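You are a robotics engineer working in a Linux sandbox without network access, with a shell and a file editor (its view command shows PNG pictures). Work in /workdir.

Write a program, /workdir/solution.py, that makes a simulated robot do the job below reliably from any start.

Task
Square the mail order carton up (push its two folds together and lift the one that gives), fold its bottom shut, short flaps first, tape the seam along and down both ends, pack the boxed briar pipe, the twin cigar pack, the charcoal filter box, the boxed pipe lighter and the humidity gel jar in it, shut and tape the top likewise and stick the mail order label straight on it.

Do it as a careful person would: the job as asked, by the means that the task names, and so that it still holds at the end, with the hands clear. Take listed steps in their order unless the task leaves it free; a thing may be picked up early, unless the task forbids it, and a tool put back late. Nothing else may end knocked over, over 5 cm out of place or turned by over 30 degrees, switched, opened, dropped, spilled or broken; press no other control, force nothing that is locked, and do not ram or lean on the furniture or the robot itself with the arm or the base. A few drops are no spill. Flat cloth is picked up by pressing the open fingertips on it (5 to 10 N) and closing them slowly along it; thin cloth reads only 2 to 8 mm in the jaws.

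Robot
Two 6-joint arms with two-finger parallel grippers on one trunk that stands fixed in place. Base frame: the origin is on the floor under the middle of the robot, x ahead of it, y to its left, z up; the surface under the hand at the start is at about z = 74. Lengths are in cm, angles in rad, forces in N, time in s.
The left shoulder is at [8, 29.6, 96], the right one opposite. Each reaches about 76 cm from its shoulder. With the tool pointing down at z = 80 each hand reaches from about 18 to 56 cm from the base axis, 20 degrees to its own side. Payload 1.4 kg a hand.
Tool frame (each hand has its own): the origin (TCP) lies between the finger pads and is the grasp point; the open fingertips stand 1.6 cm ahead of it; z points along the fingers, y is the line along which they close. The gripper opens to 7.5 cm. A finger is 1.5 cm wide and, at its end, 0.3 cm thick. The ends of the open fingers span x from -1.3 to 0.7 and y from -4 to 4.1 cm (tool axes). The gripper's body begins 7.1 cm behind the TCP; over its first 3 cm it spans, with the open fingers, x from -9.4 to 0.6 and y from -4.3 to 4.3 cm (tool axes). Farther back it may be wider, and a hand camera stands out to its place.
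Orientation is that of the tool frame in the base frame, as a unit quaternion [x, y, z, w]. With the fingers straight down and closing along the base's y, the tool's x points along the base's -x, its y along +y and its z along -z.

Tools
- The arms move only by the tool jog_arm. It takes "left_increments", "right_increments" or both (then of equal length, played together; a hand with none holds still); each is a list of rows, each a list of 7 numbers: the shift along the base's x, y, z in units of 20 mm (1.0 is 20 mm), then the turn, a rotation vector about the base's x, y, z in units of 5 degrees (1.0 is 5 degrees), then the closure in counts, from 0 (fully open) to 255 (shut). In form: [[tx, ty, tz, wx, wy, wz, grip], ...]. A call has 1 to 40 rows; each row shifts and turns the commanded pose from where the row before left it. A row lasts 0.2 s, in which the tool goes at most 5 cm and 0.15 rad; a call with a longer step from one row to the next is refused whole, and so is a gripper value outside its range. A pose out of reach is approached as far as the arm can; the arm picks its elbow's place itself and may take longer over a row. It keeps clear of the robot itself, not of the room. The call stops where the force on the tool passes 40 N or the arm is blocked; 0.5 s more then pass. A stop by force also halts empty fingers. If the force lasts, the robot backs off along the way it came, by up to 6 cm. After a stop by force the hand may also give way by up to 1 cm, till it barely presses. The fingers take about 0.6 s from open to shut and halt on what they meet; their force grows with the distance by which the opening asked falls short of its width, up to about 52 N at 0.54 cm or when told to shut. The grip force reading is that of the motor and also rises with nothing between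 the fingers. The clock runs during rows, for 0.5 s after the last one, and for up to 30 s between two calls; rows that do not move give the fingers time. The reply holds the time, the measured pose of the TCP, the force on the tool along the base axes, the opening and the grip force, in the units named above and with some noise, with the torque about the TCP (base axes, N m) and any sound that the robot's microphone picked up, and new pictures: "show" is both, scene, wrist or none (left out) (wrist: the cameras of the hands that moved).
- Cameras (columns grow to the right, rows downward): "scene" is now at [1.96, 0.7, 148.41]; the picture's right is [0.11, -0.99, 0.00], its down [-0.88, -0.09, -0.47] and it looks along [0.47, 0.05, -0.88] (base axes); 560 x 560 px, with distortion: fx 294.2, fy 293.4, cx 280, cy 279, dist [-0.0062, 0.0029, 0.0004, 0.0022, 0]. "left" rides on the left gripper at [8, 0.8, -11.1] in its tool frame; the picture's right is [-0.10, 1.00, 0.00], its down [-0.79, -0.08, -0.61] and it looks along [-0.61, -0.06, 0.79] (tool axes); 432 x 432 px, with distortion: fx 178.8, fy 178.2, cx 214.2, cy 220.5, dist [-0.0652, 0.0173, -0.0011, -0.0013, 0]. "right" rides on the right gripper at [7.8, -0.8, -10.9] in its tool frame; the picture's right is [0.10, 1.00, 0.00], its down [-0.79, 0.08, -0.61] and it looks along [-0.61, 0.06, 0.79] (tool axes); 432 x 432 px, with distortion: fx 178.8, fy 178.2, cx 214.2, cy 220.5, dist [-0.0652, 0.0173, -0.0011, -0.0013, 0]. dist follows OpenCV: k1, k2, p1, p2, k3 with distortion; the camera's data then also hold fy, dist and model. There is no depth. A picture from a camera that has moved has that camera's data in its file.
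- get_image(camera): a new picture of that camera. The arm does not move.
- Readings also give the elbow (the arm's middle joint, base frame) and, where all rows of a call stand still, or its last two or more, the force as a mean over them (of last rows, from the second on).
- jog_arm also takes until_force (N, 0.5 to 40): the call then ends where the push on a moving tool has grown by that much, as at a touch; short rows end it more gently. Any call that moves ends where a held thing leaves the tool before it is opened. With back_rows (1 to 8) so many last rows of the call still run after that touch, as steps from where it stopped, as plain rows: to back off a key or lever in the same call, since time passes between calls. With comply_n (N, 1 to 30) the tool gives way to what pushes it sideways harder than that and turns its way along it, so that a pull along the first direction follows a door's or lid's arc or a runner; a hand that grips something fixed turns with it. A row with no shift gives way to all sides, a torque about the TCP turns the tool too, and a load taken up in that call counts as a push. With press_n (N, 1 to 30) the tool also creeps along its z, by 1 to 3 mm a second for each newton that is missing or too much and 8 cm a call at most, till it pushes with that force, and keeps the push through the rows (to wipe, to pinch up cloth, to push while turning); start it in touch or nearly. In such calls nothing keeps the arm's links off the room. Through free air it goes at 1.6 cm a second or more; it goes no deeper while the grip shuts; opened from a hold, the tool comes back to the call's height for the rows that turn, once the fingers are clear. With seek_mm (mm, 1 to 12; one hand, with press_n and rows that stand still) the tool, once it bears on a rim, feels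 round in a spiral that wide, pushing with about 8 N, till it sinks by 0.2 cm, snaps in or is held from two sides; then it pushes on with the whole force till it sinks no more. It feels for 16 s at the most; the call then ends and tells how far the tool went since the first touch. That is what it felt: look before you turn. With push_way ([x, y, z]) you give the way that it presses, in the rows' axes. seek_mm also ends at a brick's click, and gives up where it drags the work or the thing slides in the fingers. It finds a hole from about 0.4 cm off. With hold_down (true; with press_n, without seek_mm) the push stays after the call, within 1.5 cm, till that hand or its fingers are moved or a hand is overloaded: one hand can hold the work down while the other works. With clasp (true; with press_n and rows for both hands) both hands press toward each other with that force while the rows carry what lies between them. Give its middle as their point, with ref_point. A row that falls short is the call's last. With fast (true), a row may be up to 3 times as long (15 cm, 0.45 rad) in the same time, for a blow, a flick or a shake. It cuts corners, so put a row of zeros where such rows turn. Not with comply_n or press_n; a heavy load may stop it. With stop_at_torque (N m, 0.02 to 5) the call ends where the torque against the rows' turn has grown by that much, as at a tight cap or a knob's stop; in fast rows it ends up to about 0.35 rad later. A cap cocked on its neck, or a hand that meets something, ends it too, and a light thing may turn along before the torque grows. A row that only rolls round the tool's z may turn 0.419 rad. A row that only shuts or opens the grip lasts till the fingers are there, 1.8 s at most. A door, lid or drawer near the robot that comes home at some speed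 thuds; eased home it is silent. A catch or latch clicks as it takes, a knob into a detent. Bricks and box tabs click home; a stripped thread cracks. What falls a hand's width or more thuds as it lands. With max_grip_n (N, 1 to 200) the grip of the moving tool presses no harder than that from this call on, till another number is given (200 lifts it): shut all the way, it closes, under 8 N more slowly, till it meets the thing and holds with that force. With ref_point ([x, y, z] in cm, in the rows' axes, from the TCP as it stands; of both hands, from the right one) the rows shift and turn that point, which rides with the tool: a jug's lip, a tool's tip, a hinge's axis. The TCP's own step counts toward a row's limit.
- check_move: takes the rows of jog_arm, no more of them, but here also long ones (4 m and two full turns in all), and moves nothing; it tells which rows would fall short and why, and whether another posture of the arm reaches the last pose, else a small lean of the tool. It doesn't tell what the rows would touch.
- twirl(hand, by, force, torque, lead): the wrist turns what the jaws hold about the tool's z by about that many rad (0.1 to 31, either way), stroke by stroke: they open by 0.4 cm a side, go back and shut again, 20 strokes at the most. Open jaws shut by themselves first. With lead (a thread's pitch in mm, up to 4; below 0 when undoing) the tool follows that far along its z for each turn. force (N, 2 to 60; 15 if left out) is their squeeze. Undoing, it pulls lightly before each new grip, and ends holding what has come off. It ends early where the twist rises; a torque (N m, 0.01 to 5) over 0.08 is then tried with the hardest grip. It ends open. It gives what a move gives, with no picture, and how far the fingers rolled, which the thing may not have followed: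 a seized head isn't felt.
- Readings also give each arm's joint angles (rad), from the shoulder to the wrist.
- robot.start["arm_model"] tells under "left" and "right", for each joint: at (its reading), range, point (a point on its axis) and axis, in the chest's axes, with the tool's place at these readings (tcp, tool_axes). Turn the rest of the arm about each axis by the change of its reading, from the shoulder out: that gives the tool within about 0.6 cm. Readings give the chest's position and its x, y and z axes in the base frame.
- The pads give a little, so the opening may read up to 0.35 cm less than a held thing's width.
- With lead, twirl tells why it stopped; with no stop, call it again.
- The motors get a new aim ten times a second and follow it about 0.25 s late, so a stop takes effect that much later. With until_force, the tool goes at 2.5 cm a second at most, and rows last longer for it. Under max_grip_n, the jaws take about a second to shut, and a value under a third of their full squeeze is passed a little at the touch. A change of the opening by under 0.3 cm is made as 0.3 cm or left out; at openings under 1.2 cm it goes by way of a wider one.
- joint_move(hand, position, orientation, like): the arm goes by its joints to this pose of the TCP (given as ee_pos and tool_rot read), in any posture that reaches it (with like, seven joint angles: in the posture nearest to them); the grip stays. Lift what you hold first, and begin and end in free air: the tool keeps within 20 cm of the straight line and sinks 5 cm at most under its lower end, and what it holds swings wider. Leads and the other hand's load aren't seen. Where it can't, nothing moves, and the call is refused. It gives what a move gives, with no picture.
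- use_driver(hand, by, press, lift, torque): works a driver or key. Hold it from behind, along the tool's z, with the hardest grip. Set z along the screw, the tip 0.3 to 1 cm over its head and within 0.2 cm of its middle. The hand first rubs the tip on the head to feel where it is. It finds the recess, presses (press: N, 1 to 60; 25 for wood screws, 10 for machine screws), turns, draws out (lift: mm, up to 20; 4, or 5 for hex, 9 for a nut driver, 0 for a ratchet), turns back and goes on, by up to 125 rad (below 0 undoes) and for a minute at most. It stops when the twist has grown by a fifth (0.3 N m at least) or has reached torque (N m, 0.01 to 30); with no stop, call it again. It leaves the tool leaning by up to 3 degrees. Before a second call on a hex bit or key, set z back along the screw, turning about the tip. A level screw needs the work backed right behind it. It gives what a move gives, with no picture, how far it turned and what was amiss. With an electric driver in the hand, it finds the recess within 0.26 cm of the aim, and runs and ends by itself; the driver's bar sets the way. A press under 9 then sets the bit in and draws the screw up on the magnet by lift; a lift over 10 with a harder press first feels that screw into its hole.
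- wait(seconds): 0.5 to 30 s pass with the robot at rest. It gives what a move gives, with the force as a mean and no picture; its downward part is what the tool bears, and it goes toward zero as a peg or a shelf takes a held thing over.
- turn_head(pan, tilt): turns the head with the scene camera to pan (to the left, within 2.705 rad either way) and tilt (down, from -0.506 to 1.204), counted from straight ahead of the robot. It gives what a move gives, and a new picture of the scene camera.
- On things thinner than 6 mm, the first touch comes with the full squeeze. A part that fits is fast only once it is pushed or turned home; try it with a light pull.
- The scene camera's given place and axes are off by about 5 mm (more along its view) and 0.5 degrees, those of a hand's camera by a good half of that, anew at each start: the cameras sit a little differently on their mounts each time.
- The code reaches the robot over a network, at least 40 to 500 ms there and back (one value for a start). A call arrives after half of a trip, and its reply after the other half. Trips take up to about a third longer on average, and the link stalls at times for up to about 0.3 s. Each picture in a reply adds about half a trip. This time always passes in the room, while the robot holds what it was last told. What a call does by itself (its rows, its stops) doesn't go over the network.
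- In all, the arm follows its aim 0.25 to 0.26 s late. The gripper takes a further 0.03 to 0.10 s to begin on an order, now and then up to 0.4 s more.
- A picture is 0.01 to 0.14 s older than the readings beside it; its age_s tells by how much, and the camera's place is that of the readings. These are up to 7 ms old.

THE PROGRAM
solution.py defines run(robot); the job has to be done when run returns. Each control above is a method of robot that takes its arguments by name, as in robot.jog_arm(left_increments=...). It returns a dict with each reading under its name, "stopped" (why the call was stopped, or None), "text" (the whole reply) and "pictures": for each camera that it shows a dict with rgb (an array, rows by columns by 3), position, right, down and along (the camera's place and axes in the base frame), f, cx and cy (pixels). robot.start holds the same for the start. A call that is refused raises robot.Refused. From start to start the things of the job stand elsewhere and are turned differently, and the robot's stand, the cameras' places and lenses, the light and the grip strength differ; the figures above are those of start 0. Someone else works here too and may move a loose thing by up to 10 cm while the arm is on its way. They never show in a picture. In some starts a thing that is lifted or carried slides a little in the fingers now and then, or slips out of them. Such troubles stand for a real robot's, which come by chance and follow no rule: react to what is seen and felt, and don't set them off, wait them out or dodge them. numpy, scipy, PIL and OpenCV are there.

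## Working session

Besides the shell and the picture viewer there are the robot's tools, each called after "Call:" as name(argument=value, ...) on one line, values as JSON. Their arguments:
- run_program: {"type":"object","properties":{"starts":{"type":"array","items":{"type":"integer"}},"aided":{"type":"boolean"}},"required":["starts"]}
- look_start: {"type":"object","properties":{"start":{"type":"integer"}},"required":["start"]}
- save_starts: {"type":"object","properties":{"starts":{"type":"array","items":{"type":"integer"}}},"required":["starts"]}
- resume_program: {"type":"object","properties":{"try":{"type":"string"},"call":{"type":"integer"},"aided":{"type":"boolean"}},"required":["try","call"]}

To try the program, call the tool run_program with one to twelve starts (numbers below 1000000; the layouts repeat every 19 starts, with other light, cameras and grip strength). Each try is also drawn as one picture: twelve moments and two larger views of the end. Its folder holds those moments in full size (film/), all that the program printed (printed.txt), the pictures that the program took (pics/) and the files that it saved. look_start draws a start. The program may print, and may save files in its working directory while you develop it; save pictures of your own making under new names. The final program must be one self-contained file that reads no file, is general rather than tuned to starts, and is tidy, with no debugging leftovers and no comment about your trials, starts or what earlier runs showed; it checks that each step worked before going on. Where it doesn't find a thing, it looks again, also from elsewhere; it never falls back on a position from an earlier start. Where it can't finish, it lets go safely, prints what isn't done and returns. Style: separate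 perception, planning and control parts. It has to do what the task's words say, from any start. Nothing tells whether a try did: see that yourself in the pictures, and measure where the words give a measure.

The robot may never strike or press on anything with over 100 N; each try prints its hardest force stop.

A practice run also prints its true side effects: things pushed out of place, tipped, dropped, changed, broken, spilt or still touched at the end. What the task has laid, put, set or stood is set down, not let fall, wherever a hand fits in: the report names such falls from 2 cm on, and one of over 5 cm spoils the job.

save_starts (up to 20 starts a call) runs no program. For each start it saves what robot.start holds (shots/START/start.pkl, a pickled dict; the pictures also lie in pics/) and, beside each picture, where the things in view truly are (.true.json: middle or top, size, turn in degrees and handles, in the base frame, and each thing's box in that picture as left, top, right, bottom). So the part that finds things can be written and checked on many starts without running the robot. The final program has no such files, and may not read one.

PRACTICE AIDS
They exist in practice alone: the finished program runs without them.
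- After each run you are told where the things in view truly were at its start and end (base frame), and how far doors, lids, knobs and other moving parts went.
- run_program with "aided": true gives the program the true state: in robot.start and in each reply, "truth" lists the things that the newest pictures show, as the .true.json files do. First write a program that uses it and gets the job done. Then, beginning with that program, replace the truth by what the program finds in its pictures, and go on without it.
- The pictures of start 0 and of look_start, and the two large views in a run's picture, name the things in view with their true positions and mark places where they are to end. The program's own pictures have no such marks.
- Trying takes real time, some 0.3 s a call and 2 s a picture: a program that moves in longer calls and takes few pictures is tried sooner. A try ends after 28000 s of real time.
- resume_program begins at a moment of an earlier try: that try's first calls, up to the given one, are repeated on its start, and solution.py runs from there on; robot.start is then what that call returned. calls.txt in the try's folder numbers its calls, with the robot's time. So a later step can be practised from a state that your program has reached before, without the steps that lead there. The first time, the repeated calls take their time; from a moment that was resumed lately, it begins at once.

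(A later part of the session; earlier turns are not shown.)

```bash
cd /workdir; cat > lg.sh <<'E'
#!/bin/bash
# lg.sh START FROM TO [run]
r=${4:-$(ls /workdir/runs | sort -V | tail -1 | cut -d_ -f1)}
echo "## $1"; awk -v a=$2 -v b=$3 '$1+0>=a && $1+0<=b' /workdir/runs/${r}_start$1/out.txt | sed 's/; the commanded.*//; s/the arm would meet/meet/; s/ and [0-9.]* rad//; s/err .* > /e/; s/  */ /g' | cut -c1-140
E
chmod +x lg.sh; ./lg.sh 1 183 206; ./lg.sh 6 228 252; ./lg.sh 2 205 223
```

```text
## 1
183 fetch_gun236/pick138 R(-0.1,-0.0,-0.2)w2.18 
184 fetch_gun236/pick144 R(0.0,0.1,-0.4) 
184 plan hold_shut239 l 0.1 28 -10
186 SEE 1 (45.0,-7.0,70.3) s89 [31 86 42 84] e(-0.3,-0.0,0.1)0.3
187 hold_shut240 L(-0.1,0.1,0.0) 
188 hold_shut242 L(1.3,0.2,0.7) nb47 ft4 
189 hold_shut242 L(1.5,0.7,-1.1) nb74 fb73 
190 hold_shut242 L(0.8,0.3,-0.9) nb90 fb85 ft-1 
191 hold_shut242 L(0.7,0.1,-0.7) 
191 plan tape260 r 4.0
194 SEE 1 (42.6,-7.2,71.9) s89 [89 90 89 90] e(-0.3,-0.0,0.1)0.4
195 roll_tape253 R(-0.3,0.0,-0.7) 
196 roll_tape253 L(-0.1,0.3,-0.7) R(-1.4,0.6,-0.2) rip 
197 roll_tape253 R(-0.2,0.0,-0.4) 
198 roll_tape253 L(-1.4,0.6,-0.6) R(6.4,-5.3,-3.0) 
199 tape262 L(-0.4,-0.3,0.3) R(-2.3,-2.6,-5.3) nb65 fb64 
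199 plan tape263 l 0.0 10 0 34 -2
200 tape263/go86 L(-0.3,-0.4,1.0) R(-4.5,-2.0,-5.5) nb58 fb55 snap 
201 SEE 1 (38.5,7.5,46.9) s88 [89 90 89 90] e(0.1,-0.1,-0.0)0.2
201 plan tape263 l 0.6 28 0 42 0.5
202 tape263/go86 L(0.0,-0.6,1.2) R(-5.2,-1.7,-5.6) nb53 fb58 nt3 thud 
203 SEE 1 (35.5,17.8,62.4) s88 [89 90 89 90] e(-0.0,-0.0,0.1)0.1
203 plan tape263 l 0.2 28 0 42 -2
205 SEE 1 (32.3,25.5,78.2) s88 [89 90 89 90] e(-0.1,-0.1,0.1)0.2
205 PRINT Trouble: the carton is not where it was seen.
206 attempt32/<lambda>200 L(0.0,-0.1,0.2) R(-0.4,0.0,-0.1) 
## 6
228 fetch_gun236/pick144 R(0.1,0.2,-0.7) 
228 plan hold_shut239 l 0.0 20 0
230 SEE 1 (47.1,-7.5,66.3) s89 [31 86 44 85] e(-0.0,0.1,0.1)0.2
231 hold_shut240 L(-0.1,0.0,-0.4) 
232 hold_shut242 L(1.1,0.2,0.4) nb49 ft5 
233 hold_shut242 L(0.3,0.7,-1.7) nb77 fb75 ft0 
234 hold_shut242 L(0.2,0.1,-0.9) nb90 fb84 nt4 
235 hold_shut242 L(0.0,-0.2,-0.7) 
235 plan tape260 r 5.2
238 SEE 1 (44.5,-8.0,63.9) s89 [89 90 89 90] e(-0.0,0.2,0.1)0.2
238 plan tape260 r 0.2
240 SEE 1 (44.5,-8.0,63.8) s89 [89 90 89 90] e(0.0,0.2,0.1)0.2
241 roll_tape253 R(-0.2,-0.2,-0.6) 
242 roll_tape253 L(-0.3,0.0,-0.7) R(-1.2,0.2,-0.2) rip 
243 roll_tape253 R(0.1,-0.2,-0.2) 
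244 roll_tape253 L(-1.6,0.4,-0.7) R(5.4,-6.9,-3.5) 
245 tape262 L(-0.5,-0.2,0.3) R(-3.4,-2.9,-5.9) nb63 fb61 snap 
245 plan tape263 l 0.1 10 15 42 -2
246 tape263/go86 L(-0.2,-0.3,1.3) R(-5.4,-2.1,-6.0) nb59 fb57 
247 SEE 1 (44.6,7.7,32.2) s88 [89 90 89 90] e(0.0,0.3,0.1)0.3
247 plan tape263 l 2.0 28 15 25 0.5
248 tape263/go86 L(-0.2,-0.7,0.8) fb51 
249 SEE 1 (47.8,20.0,31.0) s88 [89 90 89 89] e(0.2,0.0,0.1)0.2
249 plan tape263 l 11.7 28 15 25 0.5
250 tape263/go86 L(0.0,-0.9,1.2) nb57 
251 SEE 1 (51.4,26.0,56.1) s88 [89 90 89 89] e(0.2,-0.0,0.1)0.2
251 PRINT Trouble: the carton is not where it was seen.
252 attempt32/<lambda>200 L(-0.1,-0.2,0.6) R(-0.3,-0.4,-0.3) nb53 
## 2
205 roll_tape253 R(-0.4,0.4,-0.4) rrrip 
206 tape266 L(-0.2,0.4,-0.7) 
207 roll_tape253 R(2.1,-1.6,3.4) riprow 8: meet the other arm; short by 0.5 cm 
208 roll_tape253 row 1: meet the other arm; short by 1.2 cm 
209 roll_tape253 row 1: meet the other arm; short by 1.8 cm 
210 roll_tape253 row 1: meet the other arm; short by 2.5 cm 
211 roll_tape253 row 1: meet the other arm; short by 2.3 cm 
212 roll_tape253 row 1: meet the other arm; short by 2.3 cm 
213 roll_tape253 row 1: meet the other arm; short by 2.2 cm 
214 roll_tape253 row 1: meet the other arm; short by 2.6 cm 
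215 roll_tape253 R(-0.0,-0.2,-0.4) 
216 roll_tape253 R(0.3,-0.8,-0.0) rip 
217 roll_tape253 L(0.1,0.2,-0.6) R(1.0,0.6,1.4) snap 
218 roll_tape253 R(-0.3,0.2,-7.1) row 10: meet the other arm; short by 1.0 cm 
219 roll_tape253 row 1: meet the other arm; short by 1.0 cm 
220 roll_tape253 row 1: meet the other arm; short by 2.0 cm 
221 roll_tape253 row 1: meet the other arm; short by 2.9 cm 
222 roll_tape253 row 1: meet the other arm; short by 3.7 cm 
222 PRINT Trouble: the right arm is hemmed in.
223 attempt32/<lambda>200 row 1: meet the other arm; short by 2.8 cm 
```

```bash
cd /workdir; wc src/*.py; cat src/80_job.py
```

```text
   151    545   4290 src/10_geometry.py
   158   1022   7928 src/15_arm.py
   233   1342  11186 src/20_vision.py
   177   1201   9119 src/25_things.py
    76    395   3507 src/30_calibration.py
   143    760   6704 src/35_world.py
   176    999   8553 src/40_planning.py
   298   2092  15527 src/45_gestures.py
   209   1372  13036 src/50_layout.py
   215   1084  10171 src/60_control.py
   212    992  10310 src/70_skills.py
   344   1326  16856 src/80_job.py
  2392  13130 117187 total

# ======================================================================================
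# The job
# ======================================================================================

class Job(Worker):
    def __init__(self, robot):
        super().__init__(robot)
        self.layout = self.gun_rest = None
        self.used = set()

    def steps(self):
        """The job's parts, each with the steps that it takes."""
        step = functools.partial
        folds = self.fold_left_flap, self.fold_right_flap, self.fold_near_flap, self.fold_far_flap
        return {"look round": [self.get_ready], "make room": [self.lay_out, *[self.make_room] * 2],
                "square the carton up": [self.square_up],
                "fold the bottom shut": [step(fold, BOTTOM) for fold in (self.stand_up, *folds)],
                "tape the bottom": [step(self.tape, BOTTOM)],
                "turn the carton over": [self.lay_down, step(self.stand_up, TOP)],
                **{f"pack the {name}": [step(self.pack, name)] for name in SLOTS},
                "fold the top shut": [step(fold, TOP) for fold in folds], "tape the top": [step(self.tape, TOP)],
                "stick the label on": [self.stick_label], "put the tape gun back": [self.return_gun]}

    def attempt(self, step):
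        """Tries a step up to four times; after trouble it lets go and looks what is where."""
        for tries_left in (3, 2, 1, 0):
            try:
                return step()
            except Trouble as trouble:
                print(f"Trouble: {trouble}.")
                self.let_go()
                if not tries_left:
                    raise
                if self.world.carton:
                    self.find_carton(loose=1 if self.world.carton.shear > 80 else 10)
                self.find(*(name for name in SHAPES if name not in {LEAFLET, *self.world.places, *self.used}))

    def note(self, **changes):
        self.world.carton = self.world.carton.but(**changes)

    def lay_out(self):
        self.layout, self.gun_rest = Layout(self.world, self.arms), self.world.places[GUN]

    def make_room(self):
        for name in sorted(GOODS, key=lambda name: norm(self.world.places[name].at() - self.arms[LEFT].shoulder)):
            if not (self.layout.is_aside(name) and self.layout.is_handy(name)):
                self.stage(name)

    def stage(self, name):
        """Brings a good into the left hand's reach, and then to a better spot."""
        for _ in range(4):
            if self.layout.is_in_reach(name):
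                break
            plan = self.layout.plan_handover(name)
            if plan:
                self.shift(name, *plan)
                self.park(*SIDE)
                break
            self.draw_nearer(name)
        plan = self.layout.plan_staging(name)
        if plan:
            self.shift(name, *plan)
            self.park(*SIDE)
            self.find(name)

    def draw_nearer(self, name):
        gesture, toward = self.layout.plan_rake(name)
        way, = self.approach(name, lambda: replace(self.world.places[name], yaw=toward.yaw), gesture)
        self.body.move(**{gesture.hand: way["enter"]}, speed=6)
        self.body.settle(gesture.hand)
        self.body.move(**{gesture.hand: way["draw"] + way["leave"]}, speed=5)
        self.park(*SIDE)
        self.find(name)

    def finger_span(self):
        return norm(self.body.left.pose().point - self.body.right.pose().point)

    def square_up(self):
        if self.world.carton and self.world.carton.shear < 8:
            self.world.places[FLAT], self.world.carton = self.world.carton.place, None
        if self.world.carton:
            left, right = self.approach(CARTON, lambda: self.world.carton.place, *(
                push_fold(hand, round(self.world.carton.shear)).only("enter", "land", "open") for hand in SIDE))
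            self.body.move(left["enter"] + left["land"], right["enter"] + right["land"], speed=5)
        else:
            left, right = self.crack_folds()
            self.world.carton = Carton(self.layout.opening, lying=True, shear=20)
            self.used.add(FLAT)
        self.guesses = [self.world.carton.but(shear=OPENED_SHEAR)]
        self.body.move(left["crack"][-1:] + left["open"], right["crack"][-1:] + right["open"], speed=7, hold=10)
        self.body.move(left["leave"], right["leave"], speed=6)
        self.note(shear=OPENED_SHEAR)
        self.guesses = [self.world.carton.but(shear=20)]
        self.find_carton(loose=15)
        expect(self.world.carton.shear > 38, "the carton has not opened")

    def crack_folds(self):
        """Takes the flat carton by its folds to its place, and pushes them together until they give."""
        place = self.layout.opening
        left, right = self.approach(FLAT, lambda: self.world.places[FLAT], *(
            push_fold(hand).only("enter", "land", costs=self.rate(push_fold(hand).only("carry", "open"), place, FLAT)) for hand in SIDE))
        self.body.move(left["enter"], right["enter"], speed=5)
        self.body.settle(*SIDE)
        self.body.move(left["land"], right["land"], speed=5)
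        del self.world.places[FLAT]
        self.expect_folds_held()
        self.body.move(left.gliding("carry", place), right.gliding("carry", place), speed=5)
        left, right = left.at(place), right.at(place)
        for push_left, push_right in zip(left["push"], right["push"]):
            self.expect_folds_held()
            self.body.move(left["carry"] + [push_left], right["carry"] + [push_right], hold=3)
            self.expect_folds_held()
            self.body.move(left["crack"], right["crack"], speed=6, hold=2)
            if self.finger_span() < LENGTH + WIDTH - 1.7:
                return left, right
        self.body.move(left["land"][::-1], right["land"][::-1], speed=5)
        raise Trouble("the folds did not give")

    def expect_folds_held(self):
        expect(self.finger_span() > LENGTH + WIDTH - 3, "the fingers have slid over the folds")

    def stand_up(self, end):
        """Swings the lying carton up by a flap."""
        carton, target, hand = self.world.carton, self.layout.setting[end], self.body.right
        if not carton.lying:
            return
        start, = self.approach(CARTON, lambda: flap_lift(self.world.carton)[1], self.layout.lift_to_setting(carton, end))
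        self.body.move(right=start["enter"], speed=6)
        self.body.move(right=start["hook"], speed=4, hold=3)
        self.body.move(right=start["raise"], speed=6, hold=3)
        expect(0.1 < hand.width < 1, "the flap is not in the fingers")
        parts = np.linspace(0, 1, len(start["swing"]))
        ways = [start.at(start.place.toward(target.sub(flap_lift(carton)[2]), part)) for part in parts]
        middle = target.sub(WIDTH / 2 * (1 - sind(carton.shear)), WIDTH / 2 * cosd(carton.shear))
        hand.cargo = Cargo.of([], ways[-1]["set"][-1], CARTON_WEIGHT, middle.at(up=carton.height - WALL / 2))
        self.guesses = [carton.but(place=middle, lying=lying) for lying in (False, True)]
        self.body.move(right=[way["swing"][k] for k, way in enumerate(ways)], speed=8)
        hand.cargo = Cargo()
        self.body.move(right=ways[-1]["set"], speed=5)
        for _ in range(3):
            leaning = target.local(target.at() + hand.miss)[0]
            if abs(leaning) > 0.35:
                self.body.move(right=hand.aim.moved(target.at(2.5 * leaning) - target.at()), speed=5)
                middle = middle.sub(2.5 * leaning)
        self.note(place=middle, lying=False)
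        self.guesses, self.pinched[RIGHT] = [], hold_far_flap().way(start.style, self.rim())
        self.release(RIGHT)
        self.find_carton(loose=8 if end == BOTTOM else 1)

    def glide(self, hand, place):
        """Draws the carton to another place by the flap that a hand holds."""
        way = self.pinched[hand]
        rim = replace(place, z=way.place.z)
        aims = way.gliding("rest", rim)
        self.body.move(**{hand: [aim.but(force=2.5 * Z) for aim in aims] + aims[-1:]}, speed=6)
        self.note(place=place)
        self.pinched[hand] = way.at(rim)

    def push_against_hold(self, hand, aims, **options):
        """Moves a hand, while the other one, which holds the carton, takes up its push."""
        holder = self.other(hand)
        self.body.move(**{hand: aims, holder.name: [holder.aim.but(force=holder.aim.force * Z - aim.force * (0.8, 0.8, 0))
                                                    for aim in aims]}, **options)

    def push_flap(self, gesture):
        """Goes on as the flap gives, and pushes harder where it rubs."""
        hand, holder = self.body.hands[gesture.hand], self.other(gesture.hand)
        way, = self.approach(CARTON, self.rim, gesture)
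        self.body.move(**{hand.name: way["enter"]}, speed=7)
        for aim in way["fold"]:
            for more in (0, 3, 6):
                self.push_against_hold(hand.name, [aim.but(force=aim.force + more * unit(aim.force))], speed=5)
                lag = (holder.miss * (1, 1, 0) - hand.miss) @ unit(aim.force)
                if lag < 1.2:
                    break
            if lag > 3:
                break
        self.push_against_hold(hand.name, way["leave"] if lag < 3 else way["leave"][-1:])
        expect(lag < 2, "a flap did not fold")

    def fold_left_flap(self, end):
        """The first flap also holds the walls square."""
        place = self.layout.folding[end]
        costs = hold_far_flap().only("rest").rate(self.arms[RIGHT], standing(place, end).rim, self.world.obstacles())
        self.pinch(hold_far_flap().only("enter", costs=costs))
        self.guesses = [self.world.carton]
        self.push_flap(fold_short_flap(LEFT, DEEPEST_FOLD[end], min(self.world.carton.shear, 90)))
        self.note(shear=88, upper=(0, 0, 0, SPRING_BACK * DEEPEST_FOLD[end]))
        self.glide(RIGHT, place)
        expect(self.see_carton(), "the carton is not square")

    def hold_near_flap(self):
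        return self.pinch(pinch_near_flap(max(round(self.world.carton.upper[0]), 0)))

    def fold_right_flap(self, end):
        self.hold_near_flap()
        self.release(RIGHT)
        self.push_flap(fold_short_flap(RIGHT, DEEPEST_FOLD[end]))
        self.note(upper=(0, SPRING_BACK * DEEPEST_FOLD[end]) * 2)

    def fold_near_flap(self, end):
        """The right hand holds the short flaps down until the near flap lies over them."""
        pinch = self.hold_near_flap()
        bridge, = self.approach(CARTON, self.rim, bridge_short_flaps())
        self.body.move(right=bridge["enter"] + bridge["press"], speed=5)
        self.body.move(pinch["half"], speed=5)
        folded = norm(self.body.left.miss) < 2.5
        self.body.move(right=bridge["leave"], speed=8)
        expect(folded, f"the near {end} flap did not fold")
        self.body.move(pinch["fold"], speed=5)
        self.note(upper=(50, 86, 0, 86))

    def fold_far_flap(self, end):
        self.body.move(self.hold_near_flap()["fold"][-1], speed=5)
        self.push_flap(draw_far_flap())
        self.note(upper=AJAR)
        self.park(RIGHT)
        self.bring_to_taping(end)
        expect(min(self.world.carton.upper) > 25, "the long flaps are not folded")

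    def bring_to_taping(self, end):
        carton, place = self.world.carton, self.layout.taping[end].sub(*PRESSING_OFFSET[end])
        if LEFT in self.pinched or carton.upper[0] < 60 and not carton.place.is_near(place, 3.5, 7):
            self.body.move(self.hold_near_flap()["rest"], speed=5)
            self.glide(LEFT, place)
            self.release(LEFT)
            self.find_carton()

    def fetch_gun(self):
        self.find(GUN)
        if self.rate(take_gun(True), self.world.places[GUN], GUN).min() > 0.6:
            plan = self.layout.plan_gun_turn()
            if plan:
                self.shift(GUN, *plan)
        self.pick(GUN, take_gun(True))

    def hold_shut(self):
        press, = self.approach(CARTON, self.rim, beside_tape_gun(press_long_flaps(), self.arms, self.rim()))
        self.body.move(press["enter"], speed=6)
        for aim in press["press"]:
            self.body.move(aim, speed=3)
            if self.body.left.miss[2] > 1.2:
                self.body.move([aim.moved(press.place.at(left=slide) - press.place.at()) for slide in (2.5, -2.5, 0)], speed=4)
        expect(abs(self.body.left.miss[2]) < 1.5, "the long flaps are not held shut")
        self.note(upper=CLOSED)
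        return press

    def roll_tape(self, way, *parts):
        """Runs the gun on, and tells whether tape was heard to come off the roll."""
        self.body.heard = ""
        for part in parts:
            self.body.move(right=way[part], speed=4)
        return "rip" in self.body.heard

    def tape(self, end):
        self.bring_to_taping(end)
        self.fetch_gun()
        press = self.hold_shut()
        way, = self.approach(CARTON, self.rim, run_tape(gun_grip()).only("enter"))
        laid = [self.roll_tape(way, "enter", "first wall"), self.roll_tape(way, "first edge", "first half")]
        self.body.move(press["leave"])
        steady, = self.approach(CARTON, self.rim, beside_tape_gun(steady_carton(), self.arms, self.rim()))
        way = way.at(self.rim())
        laid += [self.roll_tape(way, "second half")]
        self.body.move(steady["press"], speed=5)
        laid += [self.roll_tape(way, "second edge", "second wall", "cut", "leave")]
        cut = "snap" in self.body.heard
        self.body.move(steady["leave"])
        self.park(LEFT)
        self.set_down(RIGHT)
        self.guesses = [self.world.carton.but(upper=AJAR)]
        self.find_carton()
        expect(all(laid) and cut and min(self.world.carton.upper) > 75, f"the {end} is not taped from end to end")

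    def lay_down(self):
        """Lets the carton swing onto its side."""
        if self.world.carton.lying:
            return
        place = self.layout.lying
        left, right = self.approach(CARTON, lambda: self.world.carton.place, *(
            tongs(hand).only("enter", costs=tongs(hand).only("lower").rate(self.arms[hand], place)) for hand in SIDE))
        self.body.move(left["enter"] + left["lift"], right["enter"] + right["lift"], speed=6)
        left, right = left.at(place), right.at(place)
        self.guesses, self.world.carton = [self.world.carton], Carton(place, lying=True, lower=CLOSED)
        self.body.move(left["lower"], right["lower"], speed=6)
        self.body.move(left["leave"], right["leave"], speed=6)
        self.find_carton()
        expect(self.world.carton.lying, "the carton does not lie on its side")

    def pack(self, name):
        if not self.layout.is_handy(name):
            self.stage(name)
        gesture, turns = packing_grasp(name, self.arms[LEFT], self.world.carton)
        style = self.pick(name, gesture)
        way, = self.approach(CARTON, lambda: self.world.carton.place.sub(*SLOTS[name]).sub(yaw=turns[style]),
                             gesture.in_style(style).only("carry"))
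        self.put(LEFT, way["set"])
        self.used.add(name)
        self.sight(LEFT)
        self.find_carton()

    def label_spot(self):
        return self.rim().sub(*LABEL_SPOT)

    def stick_label(self):
        self.find(FEEDER)
        gesture = carry_label().only("enter", "peel", costs=self.rate(carry_label().only("lay", "rub"), self.label_spot()))
        way, = self.approach(FEEDER, lambda: self.world.places[FEEDER].sub(up=FEEDER_HEIGHT), gesture)
        self.body.move(right=way["enter"], speed=5)
        self.body.settle(RIGHT)
        self.body.grip(RIGHT)
        self.body.move(right=way["peel"], speed=4)
        self.sight(RIGHT)
        way, = self.approach(CARTON, self.label_spot, gesture.in_style(way.style).only("lay"))
        self.body.move(right=way["lay"], speed=4)
        self.body.settle(RIGHT)
        for aim in way["pin"]:
            self.body.move(right=aim, speed=3, hold=1)
            self.sight(RIGHT)
        self.body.move(right=way["rub"] + way["leave"], speed=5)
        self.sight(RIGHT)
        self.find_carton()
        label = fit_label(*self.look(), self.label_spot())
        expect(label and label.is_near(self.label_spot(), 4, 10), "the label is not straight on the carton")

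    def return_gun(self):
        self.find(GUN)
        if not self.world.places[GUN].is_near(self.gun_rest, 3, 20):
            self.shift(GUN, take_gun(False).only(costs=self.rate(take_gun(False), self.gun_rest, GUN)), self.gun_rest)
        self.park(*SIDE)


def run(robot):
    job = Job(robot)
    parts = job.steps()
    for done, steps in enumerate(parts.values()):
        try:
            for step in steps:
                job.attempt(step)
        except (Trouble, robot.Refused) as trouble:
            print(f"Stopped: {trouble}. Not done: {'; '.join(list(parts)[done:])}.")
            return
    print("The carton is packed, taped and labelled.")
```

```bash
cd /workdir; cat src/60_control.py src/70_skills.py
```

```text
# ======================================================================================
# Control
# ======================================================================================

ROW_TIME, ROW_SHIFT, ROW_TURN, ROWS_PER_CALL = 0.2, 4.6, 0.14, 40
FRICTION_LAG = np.radians([0.2, 0.47, 0.36, 0.26, 0.45, 0.3])
SAG = np.radians([0.0, 0.15, -0.24, 0.08, -0.04, 0.09])
HARDEST_GRIP = 200
SLIPPED = re.compile(r"row (?P<row>\d+) \((?P<hand>left|right) hand\): the held thing left")
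FELL_SHORT = re.compile(r"(?P<hand>left|right) hand out of reach.*?row (?P<row>\d+).*?short by (?P<by>[\d.]+) cm")


class Trouble(Exception):
    """A step did not work."""


def expect(condition, trouble):
    if not condition:
        raise Trouble(trouble)


@dataclass
class Cargo:
    """What a hand carries, in tool axes."""
    boxes: list = ()
    weight: float = 0.0
    centre: np.ndarray = field(default_factory=ZERO.copy)

    @classmethod
    def of(cls, boxes, aim, weight, centre):
        return cls([(box - aim.tcp) @ aim.axes for box in boxes], weight, (centre - aim.tcp) @ aim.axes)

    @property
    def balls(self):
        return np.pad(filled(self.boxes, 2.5), ((0, 0), (0, 1))) if self.boxes else ()


class Hand:
    """One soft arm: it pushes by being told to go beyond where it is meant to be."""

    def __init__(self, name, reply):
        self.name, self.arm, self.cargo = name, Arm(name), Cargo()
        self.read(reply)
        self.aim = Aim(ZERO, DOWN, self.width)
        self.give_in()

    def read(self, reply):
        self.readings = np.array(reply[self.name + "_joint angles"], float)[[0, 1, 3, 4, 5, 6]]
        self.width = reply[self.name + "_grip_width"]
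        self.read_pose = (np.array(reply[self.name + "_ee_pos"], float),
                          Rotation.from_quat(reply[self.name + "_tool_rot"]).as_matrix())

    def give_in(self):
        """Takes the measured pose as the aim, as the robot does after a stop."""
        self.aim, self.wanted = self.pose(), self.joints
        self.told, self.told_pose = self.readings, self.read_pose
        self.lag = self.trim = np.zeros(6)

    def recalibrate(self, arm):
        self.wanted = self.wanted + arm.offsets - self.arm.offsets
        self.arm = arm
        self.aim = self.pose(self.wanted)

    @property
    def joints(self):
        return self.readings + self.arm.offsets

    def pose(self, joints=None):
        tcp, axes, _, _ = self.arm.chain(self.joints if joints is None else joints)
        return Aim(tcp + axes @ self.aim.ref, axes, self.aim.opening, ref=self.aim.ref)

    @property
    def miss(self):
        return self.pose().point - self.aim.point

    def balls(self, loaded=True):
        return self.arm.balls(self.joints, self.width, self.cargo.balls if loaded else ())

    def held_boxes(self):
        pose = self.pose()
        return [pose.tcp + box @ pose.axes.T for box in self.cargo.boxes]

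    def order(self, joints, aim):
        """The joint readings to ask for, so that the arm gets to `joints` and pushes as aimed."""
        tcp, axes, _, _ = self.arm.chain(joints)
        strain = self.arm.strain(joints, aim.point, aim.force, aim.moment)
        strain = strain + self.arm.strain(joints, tcp + axes @ self.cargo.centre, self.cargo.weight * Z)
        self.lag = np.clip(self.lag + 2 * (joints - self.wanted), -FRICTION_LAG, FRICTION_LAG)
        self.trim = self.trim * np.exp(-3 * np.abs(joints - self.wanted).max())
        self.wanted, self.aim = joints, aim
        order = joints + strain + self.lag + SAG + self.trim - self.arm.offsets
        return np.clip(order, JOINT_LOW - 0.02, JOINT_HIGH + 0.02)

    def trail(self, order, count):
        return np.linspace(self.told, order, count + 1)

    def rows_needed(self, order):
        tcps, axes, _, _ = Arm(self.name).chain(self.trail(order, 8))
        shifts, turns = norm(np.diff(tcps, axis=0)), norm(to_rotvec(axes[1:] @ axes[:-1].swapaxes(1, 2)))
        return int(8 * max(shifts.max() / ROW_SHIFT, turns.max() / ROW_TURN)) + 1

    def tell(self, order):
        self.told, self.told_pose = order, Arm(self.name).chain(order)[:2]

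    def row(self, order):
        tcp, axes = self.told_pose
        self.tell(order)
        shift, turned = self.told_pose[0] - tcp, np.degrees(to_rotvec(self.told_pose[1] @ axes.T))
        return [*(shift / 2).tolist(), *(turned / 5).tolist(), int(round(255 * (1 - np.clip(self.aim.opening / WIDE, 0, 1))))]

    def halt(self, before, order, short):
        """Notes that the rows have ended `short` cm before an order."""
        length = norm(np.subtract(*Arm(self.name).chain(np.array([before, order]))[0]))
        self.tell(order + (before - order) * min(short / (length + 1e-6), 1))


class Body:
    """Moves the two arms and takes pictures."""

    def __init__(self, robot):
        self.robot = robot
        self.hands = {name: Hand(name, robot.start) for name in SIDE}
        self.left, self.right = self.hands[LEFT], self.hands[RIGHT]
        self.heard = ""

    def play(self, steps, **options):
        """Sends steps, each {hand: (joints, aim)}, as rows.

        It goes on where a mere flap has left the fingers, or where a row has fallen a little short.
        """
        hands = {name: self.hands[name] for name in steps[0]}
        rows, trails, owners = {name: [] for name in hands}, {name: [hand.told] for name, hand in hands.items()}, [0]
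        for k, step in enumerate(steps):
            orders = {name: hand.order(*step[name]) for name, hand in hands.items()}
            count = max(hand.rows_needed(orders[name]) for name, hand in hands.items())
            owners += [k] * count
            for name, hand in hands.items():
                trails[name] += list(hand.trail(orders[name], count)[1:])
                rows[name] += [hand.row(order) for order in trails[name][-count:]]
        still = {name: (hand.wanted, hand.aim) for name, hand in self.hands.items()}
        for first in range(0, len(owners) - 1, ROWS_PER_CALL):
            increments = {name + "_increments": rows[name][first:first + ROWS_PER_CALL] for name in hands}
            reply = self.take(self.robot.jog_arm(**increments, **options))
            slip, short = SLIPPED.search(reply["stopped"] or ""), FELL_SHORT.search(reply["text"])
            if slip and not self.hands[slip["hand"]].cargo.weight:
                return self.play([{**still, **step} for step in steps[owners[first + int(slip["row"])]:]], **options)
            expect(not reply["stopped"], reply["stopped"])
            if short:
                row = first + int(short["row"])
                for name, hand in hands.items():
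                    hand.halt(*trails[name][row - 1:row + 1], float(short["by"]) * (name == short["hand"]))
                expect(float(short["by"]) < 3, f"the {short['hand']} arm is hemmed in")
                return self.play(steps[owners[row] + 1:], **options) if owners[row] < owners[-1] else None

    def take(self, reply):
        self.heard += reply.get("heard") or ""
        for hand in self.hands.values():
            hand.read(reply)
            if reply["stopped"]:
                hand.give_in()
        return reply

    def move(self, left=None, right=None, speed=10.0, hold=0, **options):
        """Takes the hands in step through their aims, on straight lines."""
        ways = {name: way if isinstance(way, list) else [way] for name, way in ((LEFT, left), (RIGHT, right)) if way}
        starts = {name: self.hands[name].aim for name in ways}
        steps = []
        for k in range(max(map(len, ways.values()))):
            ends = {name: way[min(k, len(way) - 1)] for name, way in ways.items()}
            time = max(starts[name].time_to(ends[name], speed) for name in ways)
            for part in np.linspace(0, 1, int(time / ROW_TIME) + 2)[1:]:
                aims = {name: starts[name].toward(ends[name], part) for name in ways}
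                steps.append({name: (self.hands[name].arm.reach(aim), aim) for name, aim in aims.items()})
            starts = ends
        self.play(steps + steps[-1:] * hold, **options)

    def swing(self, routes, opening=None, pace=1.0):
        """Takes hands through postures, {hand: [joints]}, on straight lines of their joints."""
        paths = {name: np.array([self.hands[name].wanted, *route]) for name, route in routes.items()}
        lengths = {name: np.cumsum(np.r_[0, np.abs(np.diff(path, axis=0)).max(1) + 1e-6]) for name, path in paths.items()}
        count = int(max(length[-1] for length in lengths.values()) / (0.09 * pace)) + 1
        steps = []
        for part in np.cumsum(np.r_[0.25, 0.6, np.ones(count), 0.6, 0.25]) / (count + 1.7):
            step = {}
            for name, path in paths.items():
                joints = np.array([np.interp(part * lengths[name][-1], lengths[name], angles) for angles in path.T])
                aim = self.hands[name].pose(joints)
                step[name] = joints, aim if opening is None else aim.but(opening=opening)
            steps.append(step)
        self.play(steps)

    def settle(self, *names):
        """Takes out what friction has left between the aims and the measured poses."""
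        for name in names:
            hand = self.hands[name]
            hand.trim = hand.trim + np.clip(hand.wanted - hand.joints, -0.015, 0.015)
        self.move(**{name: self.hands[name].aim for name in names})

    def grip(self, name, opening=SHUT, force=HARDEST_GRIP):
        """Shuts or opens the fingers and gives their opening."""
        self.move(**{name: self.hands[name].aim.but(opening=opening)}, hold=4, max_grip_n=force)
        return self.hands[name].width

    def turn_head(self, pan, tilt):
        self.robot.turn_head(pan=pan, tilt=tilt)

    def picture(self, camera):
        """A view in which all that the robot itself covers is marked as hidden."""
        view = View(self.robot.get_image(camera=camera)["pictures"][camera])
        for hand in self.hands.values():
            centres, radii = hand.balls(loaded=False)
            view = view.without_balls(centres, 1.15 * radii + 0.7)
        return view.without([PLATE], 3) if camera == "scene" else view


# ======================================================================================
# Skills: looking, travelling and carrying
# ======================================================================================

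CARTON = "carton"
HOME = {LEFT: np.array([-0.3, -0.61, 1.93, 0.89, 1.38, -0.14]), RIGHT: np.array([-0.96, -0.61, 1.93, 0.89, 1.38, -0.14])}
GAZES = [(-0.15, 1.0, {}), (-0.6, 1.1, {RIGHT: 1.5}), (0.3, 0.95, {LEFT: -0.66})]
CALIBRATION_POSTURES = np.array([[-0.08, 0.28, 1.31, 1.38, 1.25, 1.16], [0.21, -0.26, 2.37, 0.56, 1.78, 0.77],
                                 [0.62, -0.07, 1.6, 1.4, 1.98, 0.37], [0.62, -0.26, 2.16, 1.09, 1.83, -1.2]])
GOODS_GRIP, GOODS_WEIGHT, CARTON_WEIGHT, HANDLE_WIDTH = 14, 0.6, 1.1, 2.2


def holds(hand, name):
    return abs(hand.width - (HANDLE_WIDTH if name == GUN else SHAPES[name].size[1])) < 0.9


class Worker:
    def __init__(self, robot):
        self.body, self.world = Body(robot), World()
        self.carried, self.pinched, self.guesses = {}, {}, []

    @property
    def arms(self):
        return {name: hand.arm for name, hand in self.body.hands.items()}

    def other(self, hand):
        return self.body.right if hand == LEFT else self.body.left

    def sight(self, hand):
        return Sight(hand, self.body.picture(hand), self.body.hands[hand].readings)

    def look(self, *hands):
        """Views of the scene camera and of the given hands' cameras."""
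        errors = self.world.errors
        return [corrected(self.body.picture("scene"), errors["scene"])] + [self.sight(hand).corrected(errors[hand]) for hand in hands]

    def find(self, *names):
        """Searches with the hands parked; for what is missing, again with the head and the arms turned."""
        missing = self.world.survey(*self.look(), names)
        if not missing:
            return
        parked = [hand for hand in SIDE if self.is_parked(hand)]
        for pan, tilt, turns in GAZES[1:] + GAZES[:1]:
            self.body.turn_head(pan, tilt)
            if parked:
                self.body.swing({hand: [HOME[hand] + turns.get(hand, 0) * np.eye(6)[0]] for hand in parked})
            missing = missing and self.world.survey(*self.look(), missing)
        expect(not set(missing) - {LEAFLET}, "not found: " + ", ".join(missing))

    def get_ready(self):
        self.body.swing({hand: [HOME[hand]] for hand in SIDE})
        self.body.turn_head(*GAZES[0][:2])
        self.find(*SHAPES)
        scene, before, sights = self.body.picture("scene"), dict(self.world.places), []
        for posture in CALIBRATION_POSTURES:
            self.body.swing({hand: [posture] for hand in SIDE})
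            sights += [self.sight(hand) for hand in SIDE]
        self.body.swing({hand: [HOME[hand]] for hand in SIDE})
        self.find(*SHAPES)
        marks = {name: before[name] for name in (FLAT, PIPE, FILTERS, LIGHTER, JAR)
                 if norm(before[name].at() - self.world.places[name].at()) < 0.6}
        errors = calibrate(scene, sights, marks) if FLAT in marks else None
        expect(errors, "the cameras could not be calibrated")
        self.world.errors = errors
        for name, hand in self.body.hands.items():
            hand.recalibrate(calibrated_arm(name, errors[name]))
        self.find(*SHAPES)

    def see_carton(self, loose=1.0):
        """Looks with the scene camera and, failing that, with the hands' cameras too."""
        held = [box for hand in self.body.hands.values() for box in hand.held_boxes()]
        guesses, self.guesses = self.guesses, []
        return any(self.world.follow_carton([view.without(held, 4) for view in self.look(*hands)], loose, guesses)
                   for hands in ((), SIDE))

    def find_carton(self, loose=1.0):
        self.park(*SIDE)
        expect(self.see_carton(loose), "the carton is not as it was left")

    def go(self, name, goal, opening=None):
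        hand = self.body.hands[name]
        route = plan_route(hand.arm, hand.wanted, goal, max(hand.width, opening or 0), hand.cargo.balls,
                           self.world.obstacles(carton=True), self.other(name).balls())
        if route is None:
            raise Trouble(f"the {name} arm finds no free way")
        self.body.swing({name: route}, opening, 0.6 if hand.cargo.weight else 1.0)

    def travel(self, hand, aim):
        self.go(hand, self.arms[hand].reach(aim), aim.opening)

    def is_parked(self, hand):
        return np.allclose(self.body.hands[hand].wanted, HOME[hand], atol=0.15)

    def park(self, *hands):
        for hand in hands:
            if not self.is_parked(hand):
                self.go(hand, HOME[hand])

    def rate(self, gesture, place, thing=CARTON):
        handled = self.world.boards if thing == CARTON else self.world.places[thing].put(SHAPES[thing].bounds) * (thing == FEEDER)
        return gesture.rate(self.arms[gesture.hand], place, self.world.obstacles((thing,), thing != CARTON),
                            handled, self.other(gesture.hand).balls())

    def choose(self, gesture, place, thing=CARTON):
        costs = self.rate(gesture, place, thing)
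        if costs.min() > HOPELESS:
            raise Trouble(f"the {gesture.hand} hand cannot get at the {thing}")
        return costs.argmin()

    def approach(self, thing, where, *gestures):
        """Takes the hands to the start of the gestures, looks again, and follows a thing that has been moved.

        where() gives the gestures' frame. Gives the gestures' ways.
        """
        hands = [gesture.hand for gesture in gestures]
        for _ in range(3):
            place = where()
            styles = [self.choose(gesture, place, thing) for gesture in gestures]
            for gesture, style in zip(gestures, styles):
                self.travel(gesture.hand, gesture.way(style, place)[gesture.rated[0]][0])
            if thing == CARTON:
                self.see_carton()
            elif not self.world.confirm(self.look(*hands), thing):
                self.park(*hands)
                self.find(thing)
                continue
            if where().is_near(place, 2.5, 10):
                return [gesture.way(style, where()) for gesture, style in zip(gestures, styles)]
        raise Trouble(f"the {thing} is not where it was seen")

    def pick(self, name, gesture):
        """Lifts a good or the gun, and gives the style in which it is held."""
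        hand = self.body.hands[gesture.hand]
        way, = self.approach(name, lambda: self.world.places[name], gesture)
        above, grip = way["enter"]
        self.body.move(**{hand.name: [above, grip]}, speed=7)
        self.body.settle(hand.name)
        self.body.grip(hand.name, force=HARDEST_GRIP if name == GUN else GOODS_GRIP)
        place = self.world.places.pop(name)
        expect(holds(hand, name), f"the {name} is not in the fingers")
        weight, centre = (GUN_WEIGHT, GUN_CENTRE) if name == GUN else (GOODS_WEIGHT, ZERO)
        hand.cargo = Cargo.of(place.put(SHAPES[name].bounds), grip, weight, place.at(*centre))
        self.carried[hand.name] = name, way
        self.body.move(**{hand.name: above.but(opening=SHUT)}, speed=7)
        expect(holds(hand, name), f"the {name} has left the fingers")
        return way.style

    def put(self, hand, aims):
        """Lowers what a hand carries through the aims until it bears on its rest, and lets go."""
        (name, _), hand, rest = self.carried[hand], self.body.hands[hand], aims[-1]
        expect(holds(hand, name), f"the {name} has left the fingers")
        down = [aim.but(opening=SHUT) for aim in (*aims[:-1], rest.moved(Z))]
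        self.body.move(**{hand.name: down}, speed=7)
        self.body.settle(hand.name)
        self.body.move(**{hand.name: rest.but(opening=SHUT, force=-2 * Z)}, speed=3)
        hand.cargo = Cargo()
        del self.carried[hand.name]
        self.body.move(**{hand.name: rest.but(opening=SHUT, force=-Z)}, hold=2)
        self.body.grip(hand.name, rest.opening)
        self.body.move(**{hand.name: aims[::-1]}, speed=7)

    def set_down(self, hand, spot=None):
        """Sets what a hand carries on a spot, or back where it was."""
        name, way = self.carried[hand]
        way = way.at(spot or way.place)
        self.travel(hand, way["enter"][0].but(opening=SHUT))
        self.put(hand, way["enter"])
        self.world.places[name] = way.place

    def shift(self, name, gesture, spot):
        self.pick(name, gesture)
        self.set_down(gesture.hand, spot)

    def rim(self):
        return self.world.carton.rim

    def pinch(self, gesture):
        """Takes hold of a flap of the standing carton, unless the hand has it already. Gives the gesture's way."""
        if gesture.hand not in self.pinched:
            way, = self.approach(CARTON, self.rim, gesture)
            self.body.move(**{gesture.hand: way["enter"]}, speed=6)
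            expect(0.1 < self.body.grip(gesture.hand) < 1, "the flap is not in the fingers")
            self.pinched[gesture.hand] = way
        return self.pinched[gesture.hand]

    def release(self, hand):
        if hand in self.pinched:
            leave = self.pinched.pop(hand)["leave"]
            self.body.grip(hand, leave[0].opening)
            self.body.move(**{hand: leave}, speed=7)

    def let_go(self):
        """Eases all pushes, backs the hands off, puts back what they carry and parks them."""
        hands = self.body.hands
        self.carried = {name: load for name, load in self.carried.items() if holds(hands[name], load[0])}
        self.pinched = {}
        empty = [name for name in hands if name not in self.carried and not self.is_parked(name)]
        for name in empty:
            hands[name].cargo = Cargo()
        moves = [lambda: self.body.move(**{name: hand.pose() for name, hand in hands.items()}, hold=3)]
        for move, names in ((self.back_off, empty), (self.park, empty), (self.set_down, self.carried), (self.park, SIDE)):
            moves += [functools.partial(move, name) for name in names]
        for move in moves:
            with contextlib.suppress(Trouble):
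                move()

    def back_off(self, name):
        hand = self.body.hands[name]
        if hand.width > 0.1:
            self.body.grip(name, min(hand.width + 2.5, WIDE))
        self.body.move(**{name: hand.aim.backed(5)}, speed=5)
```

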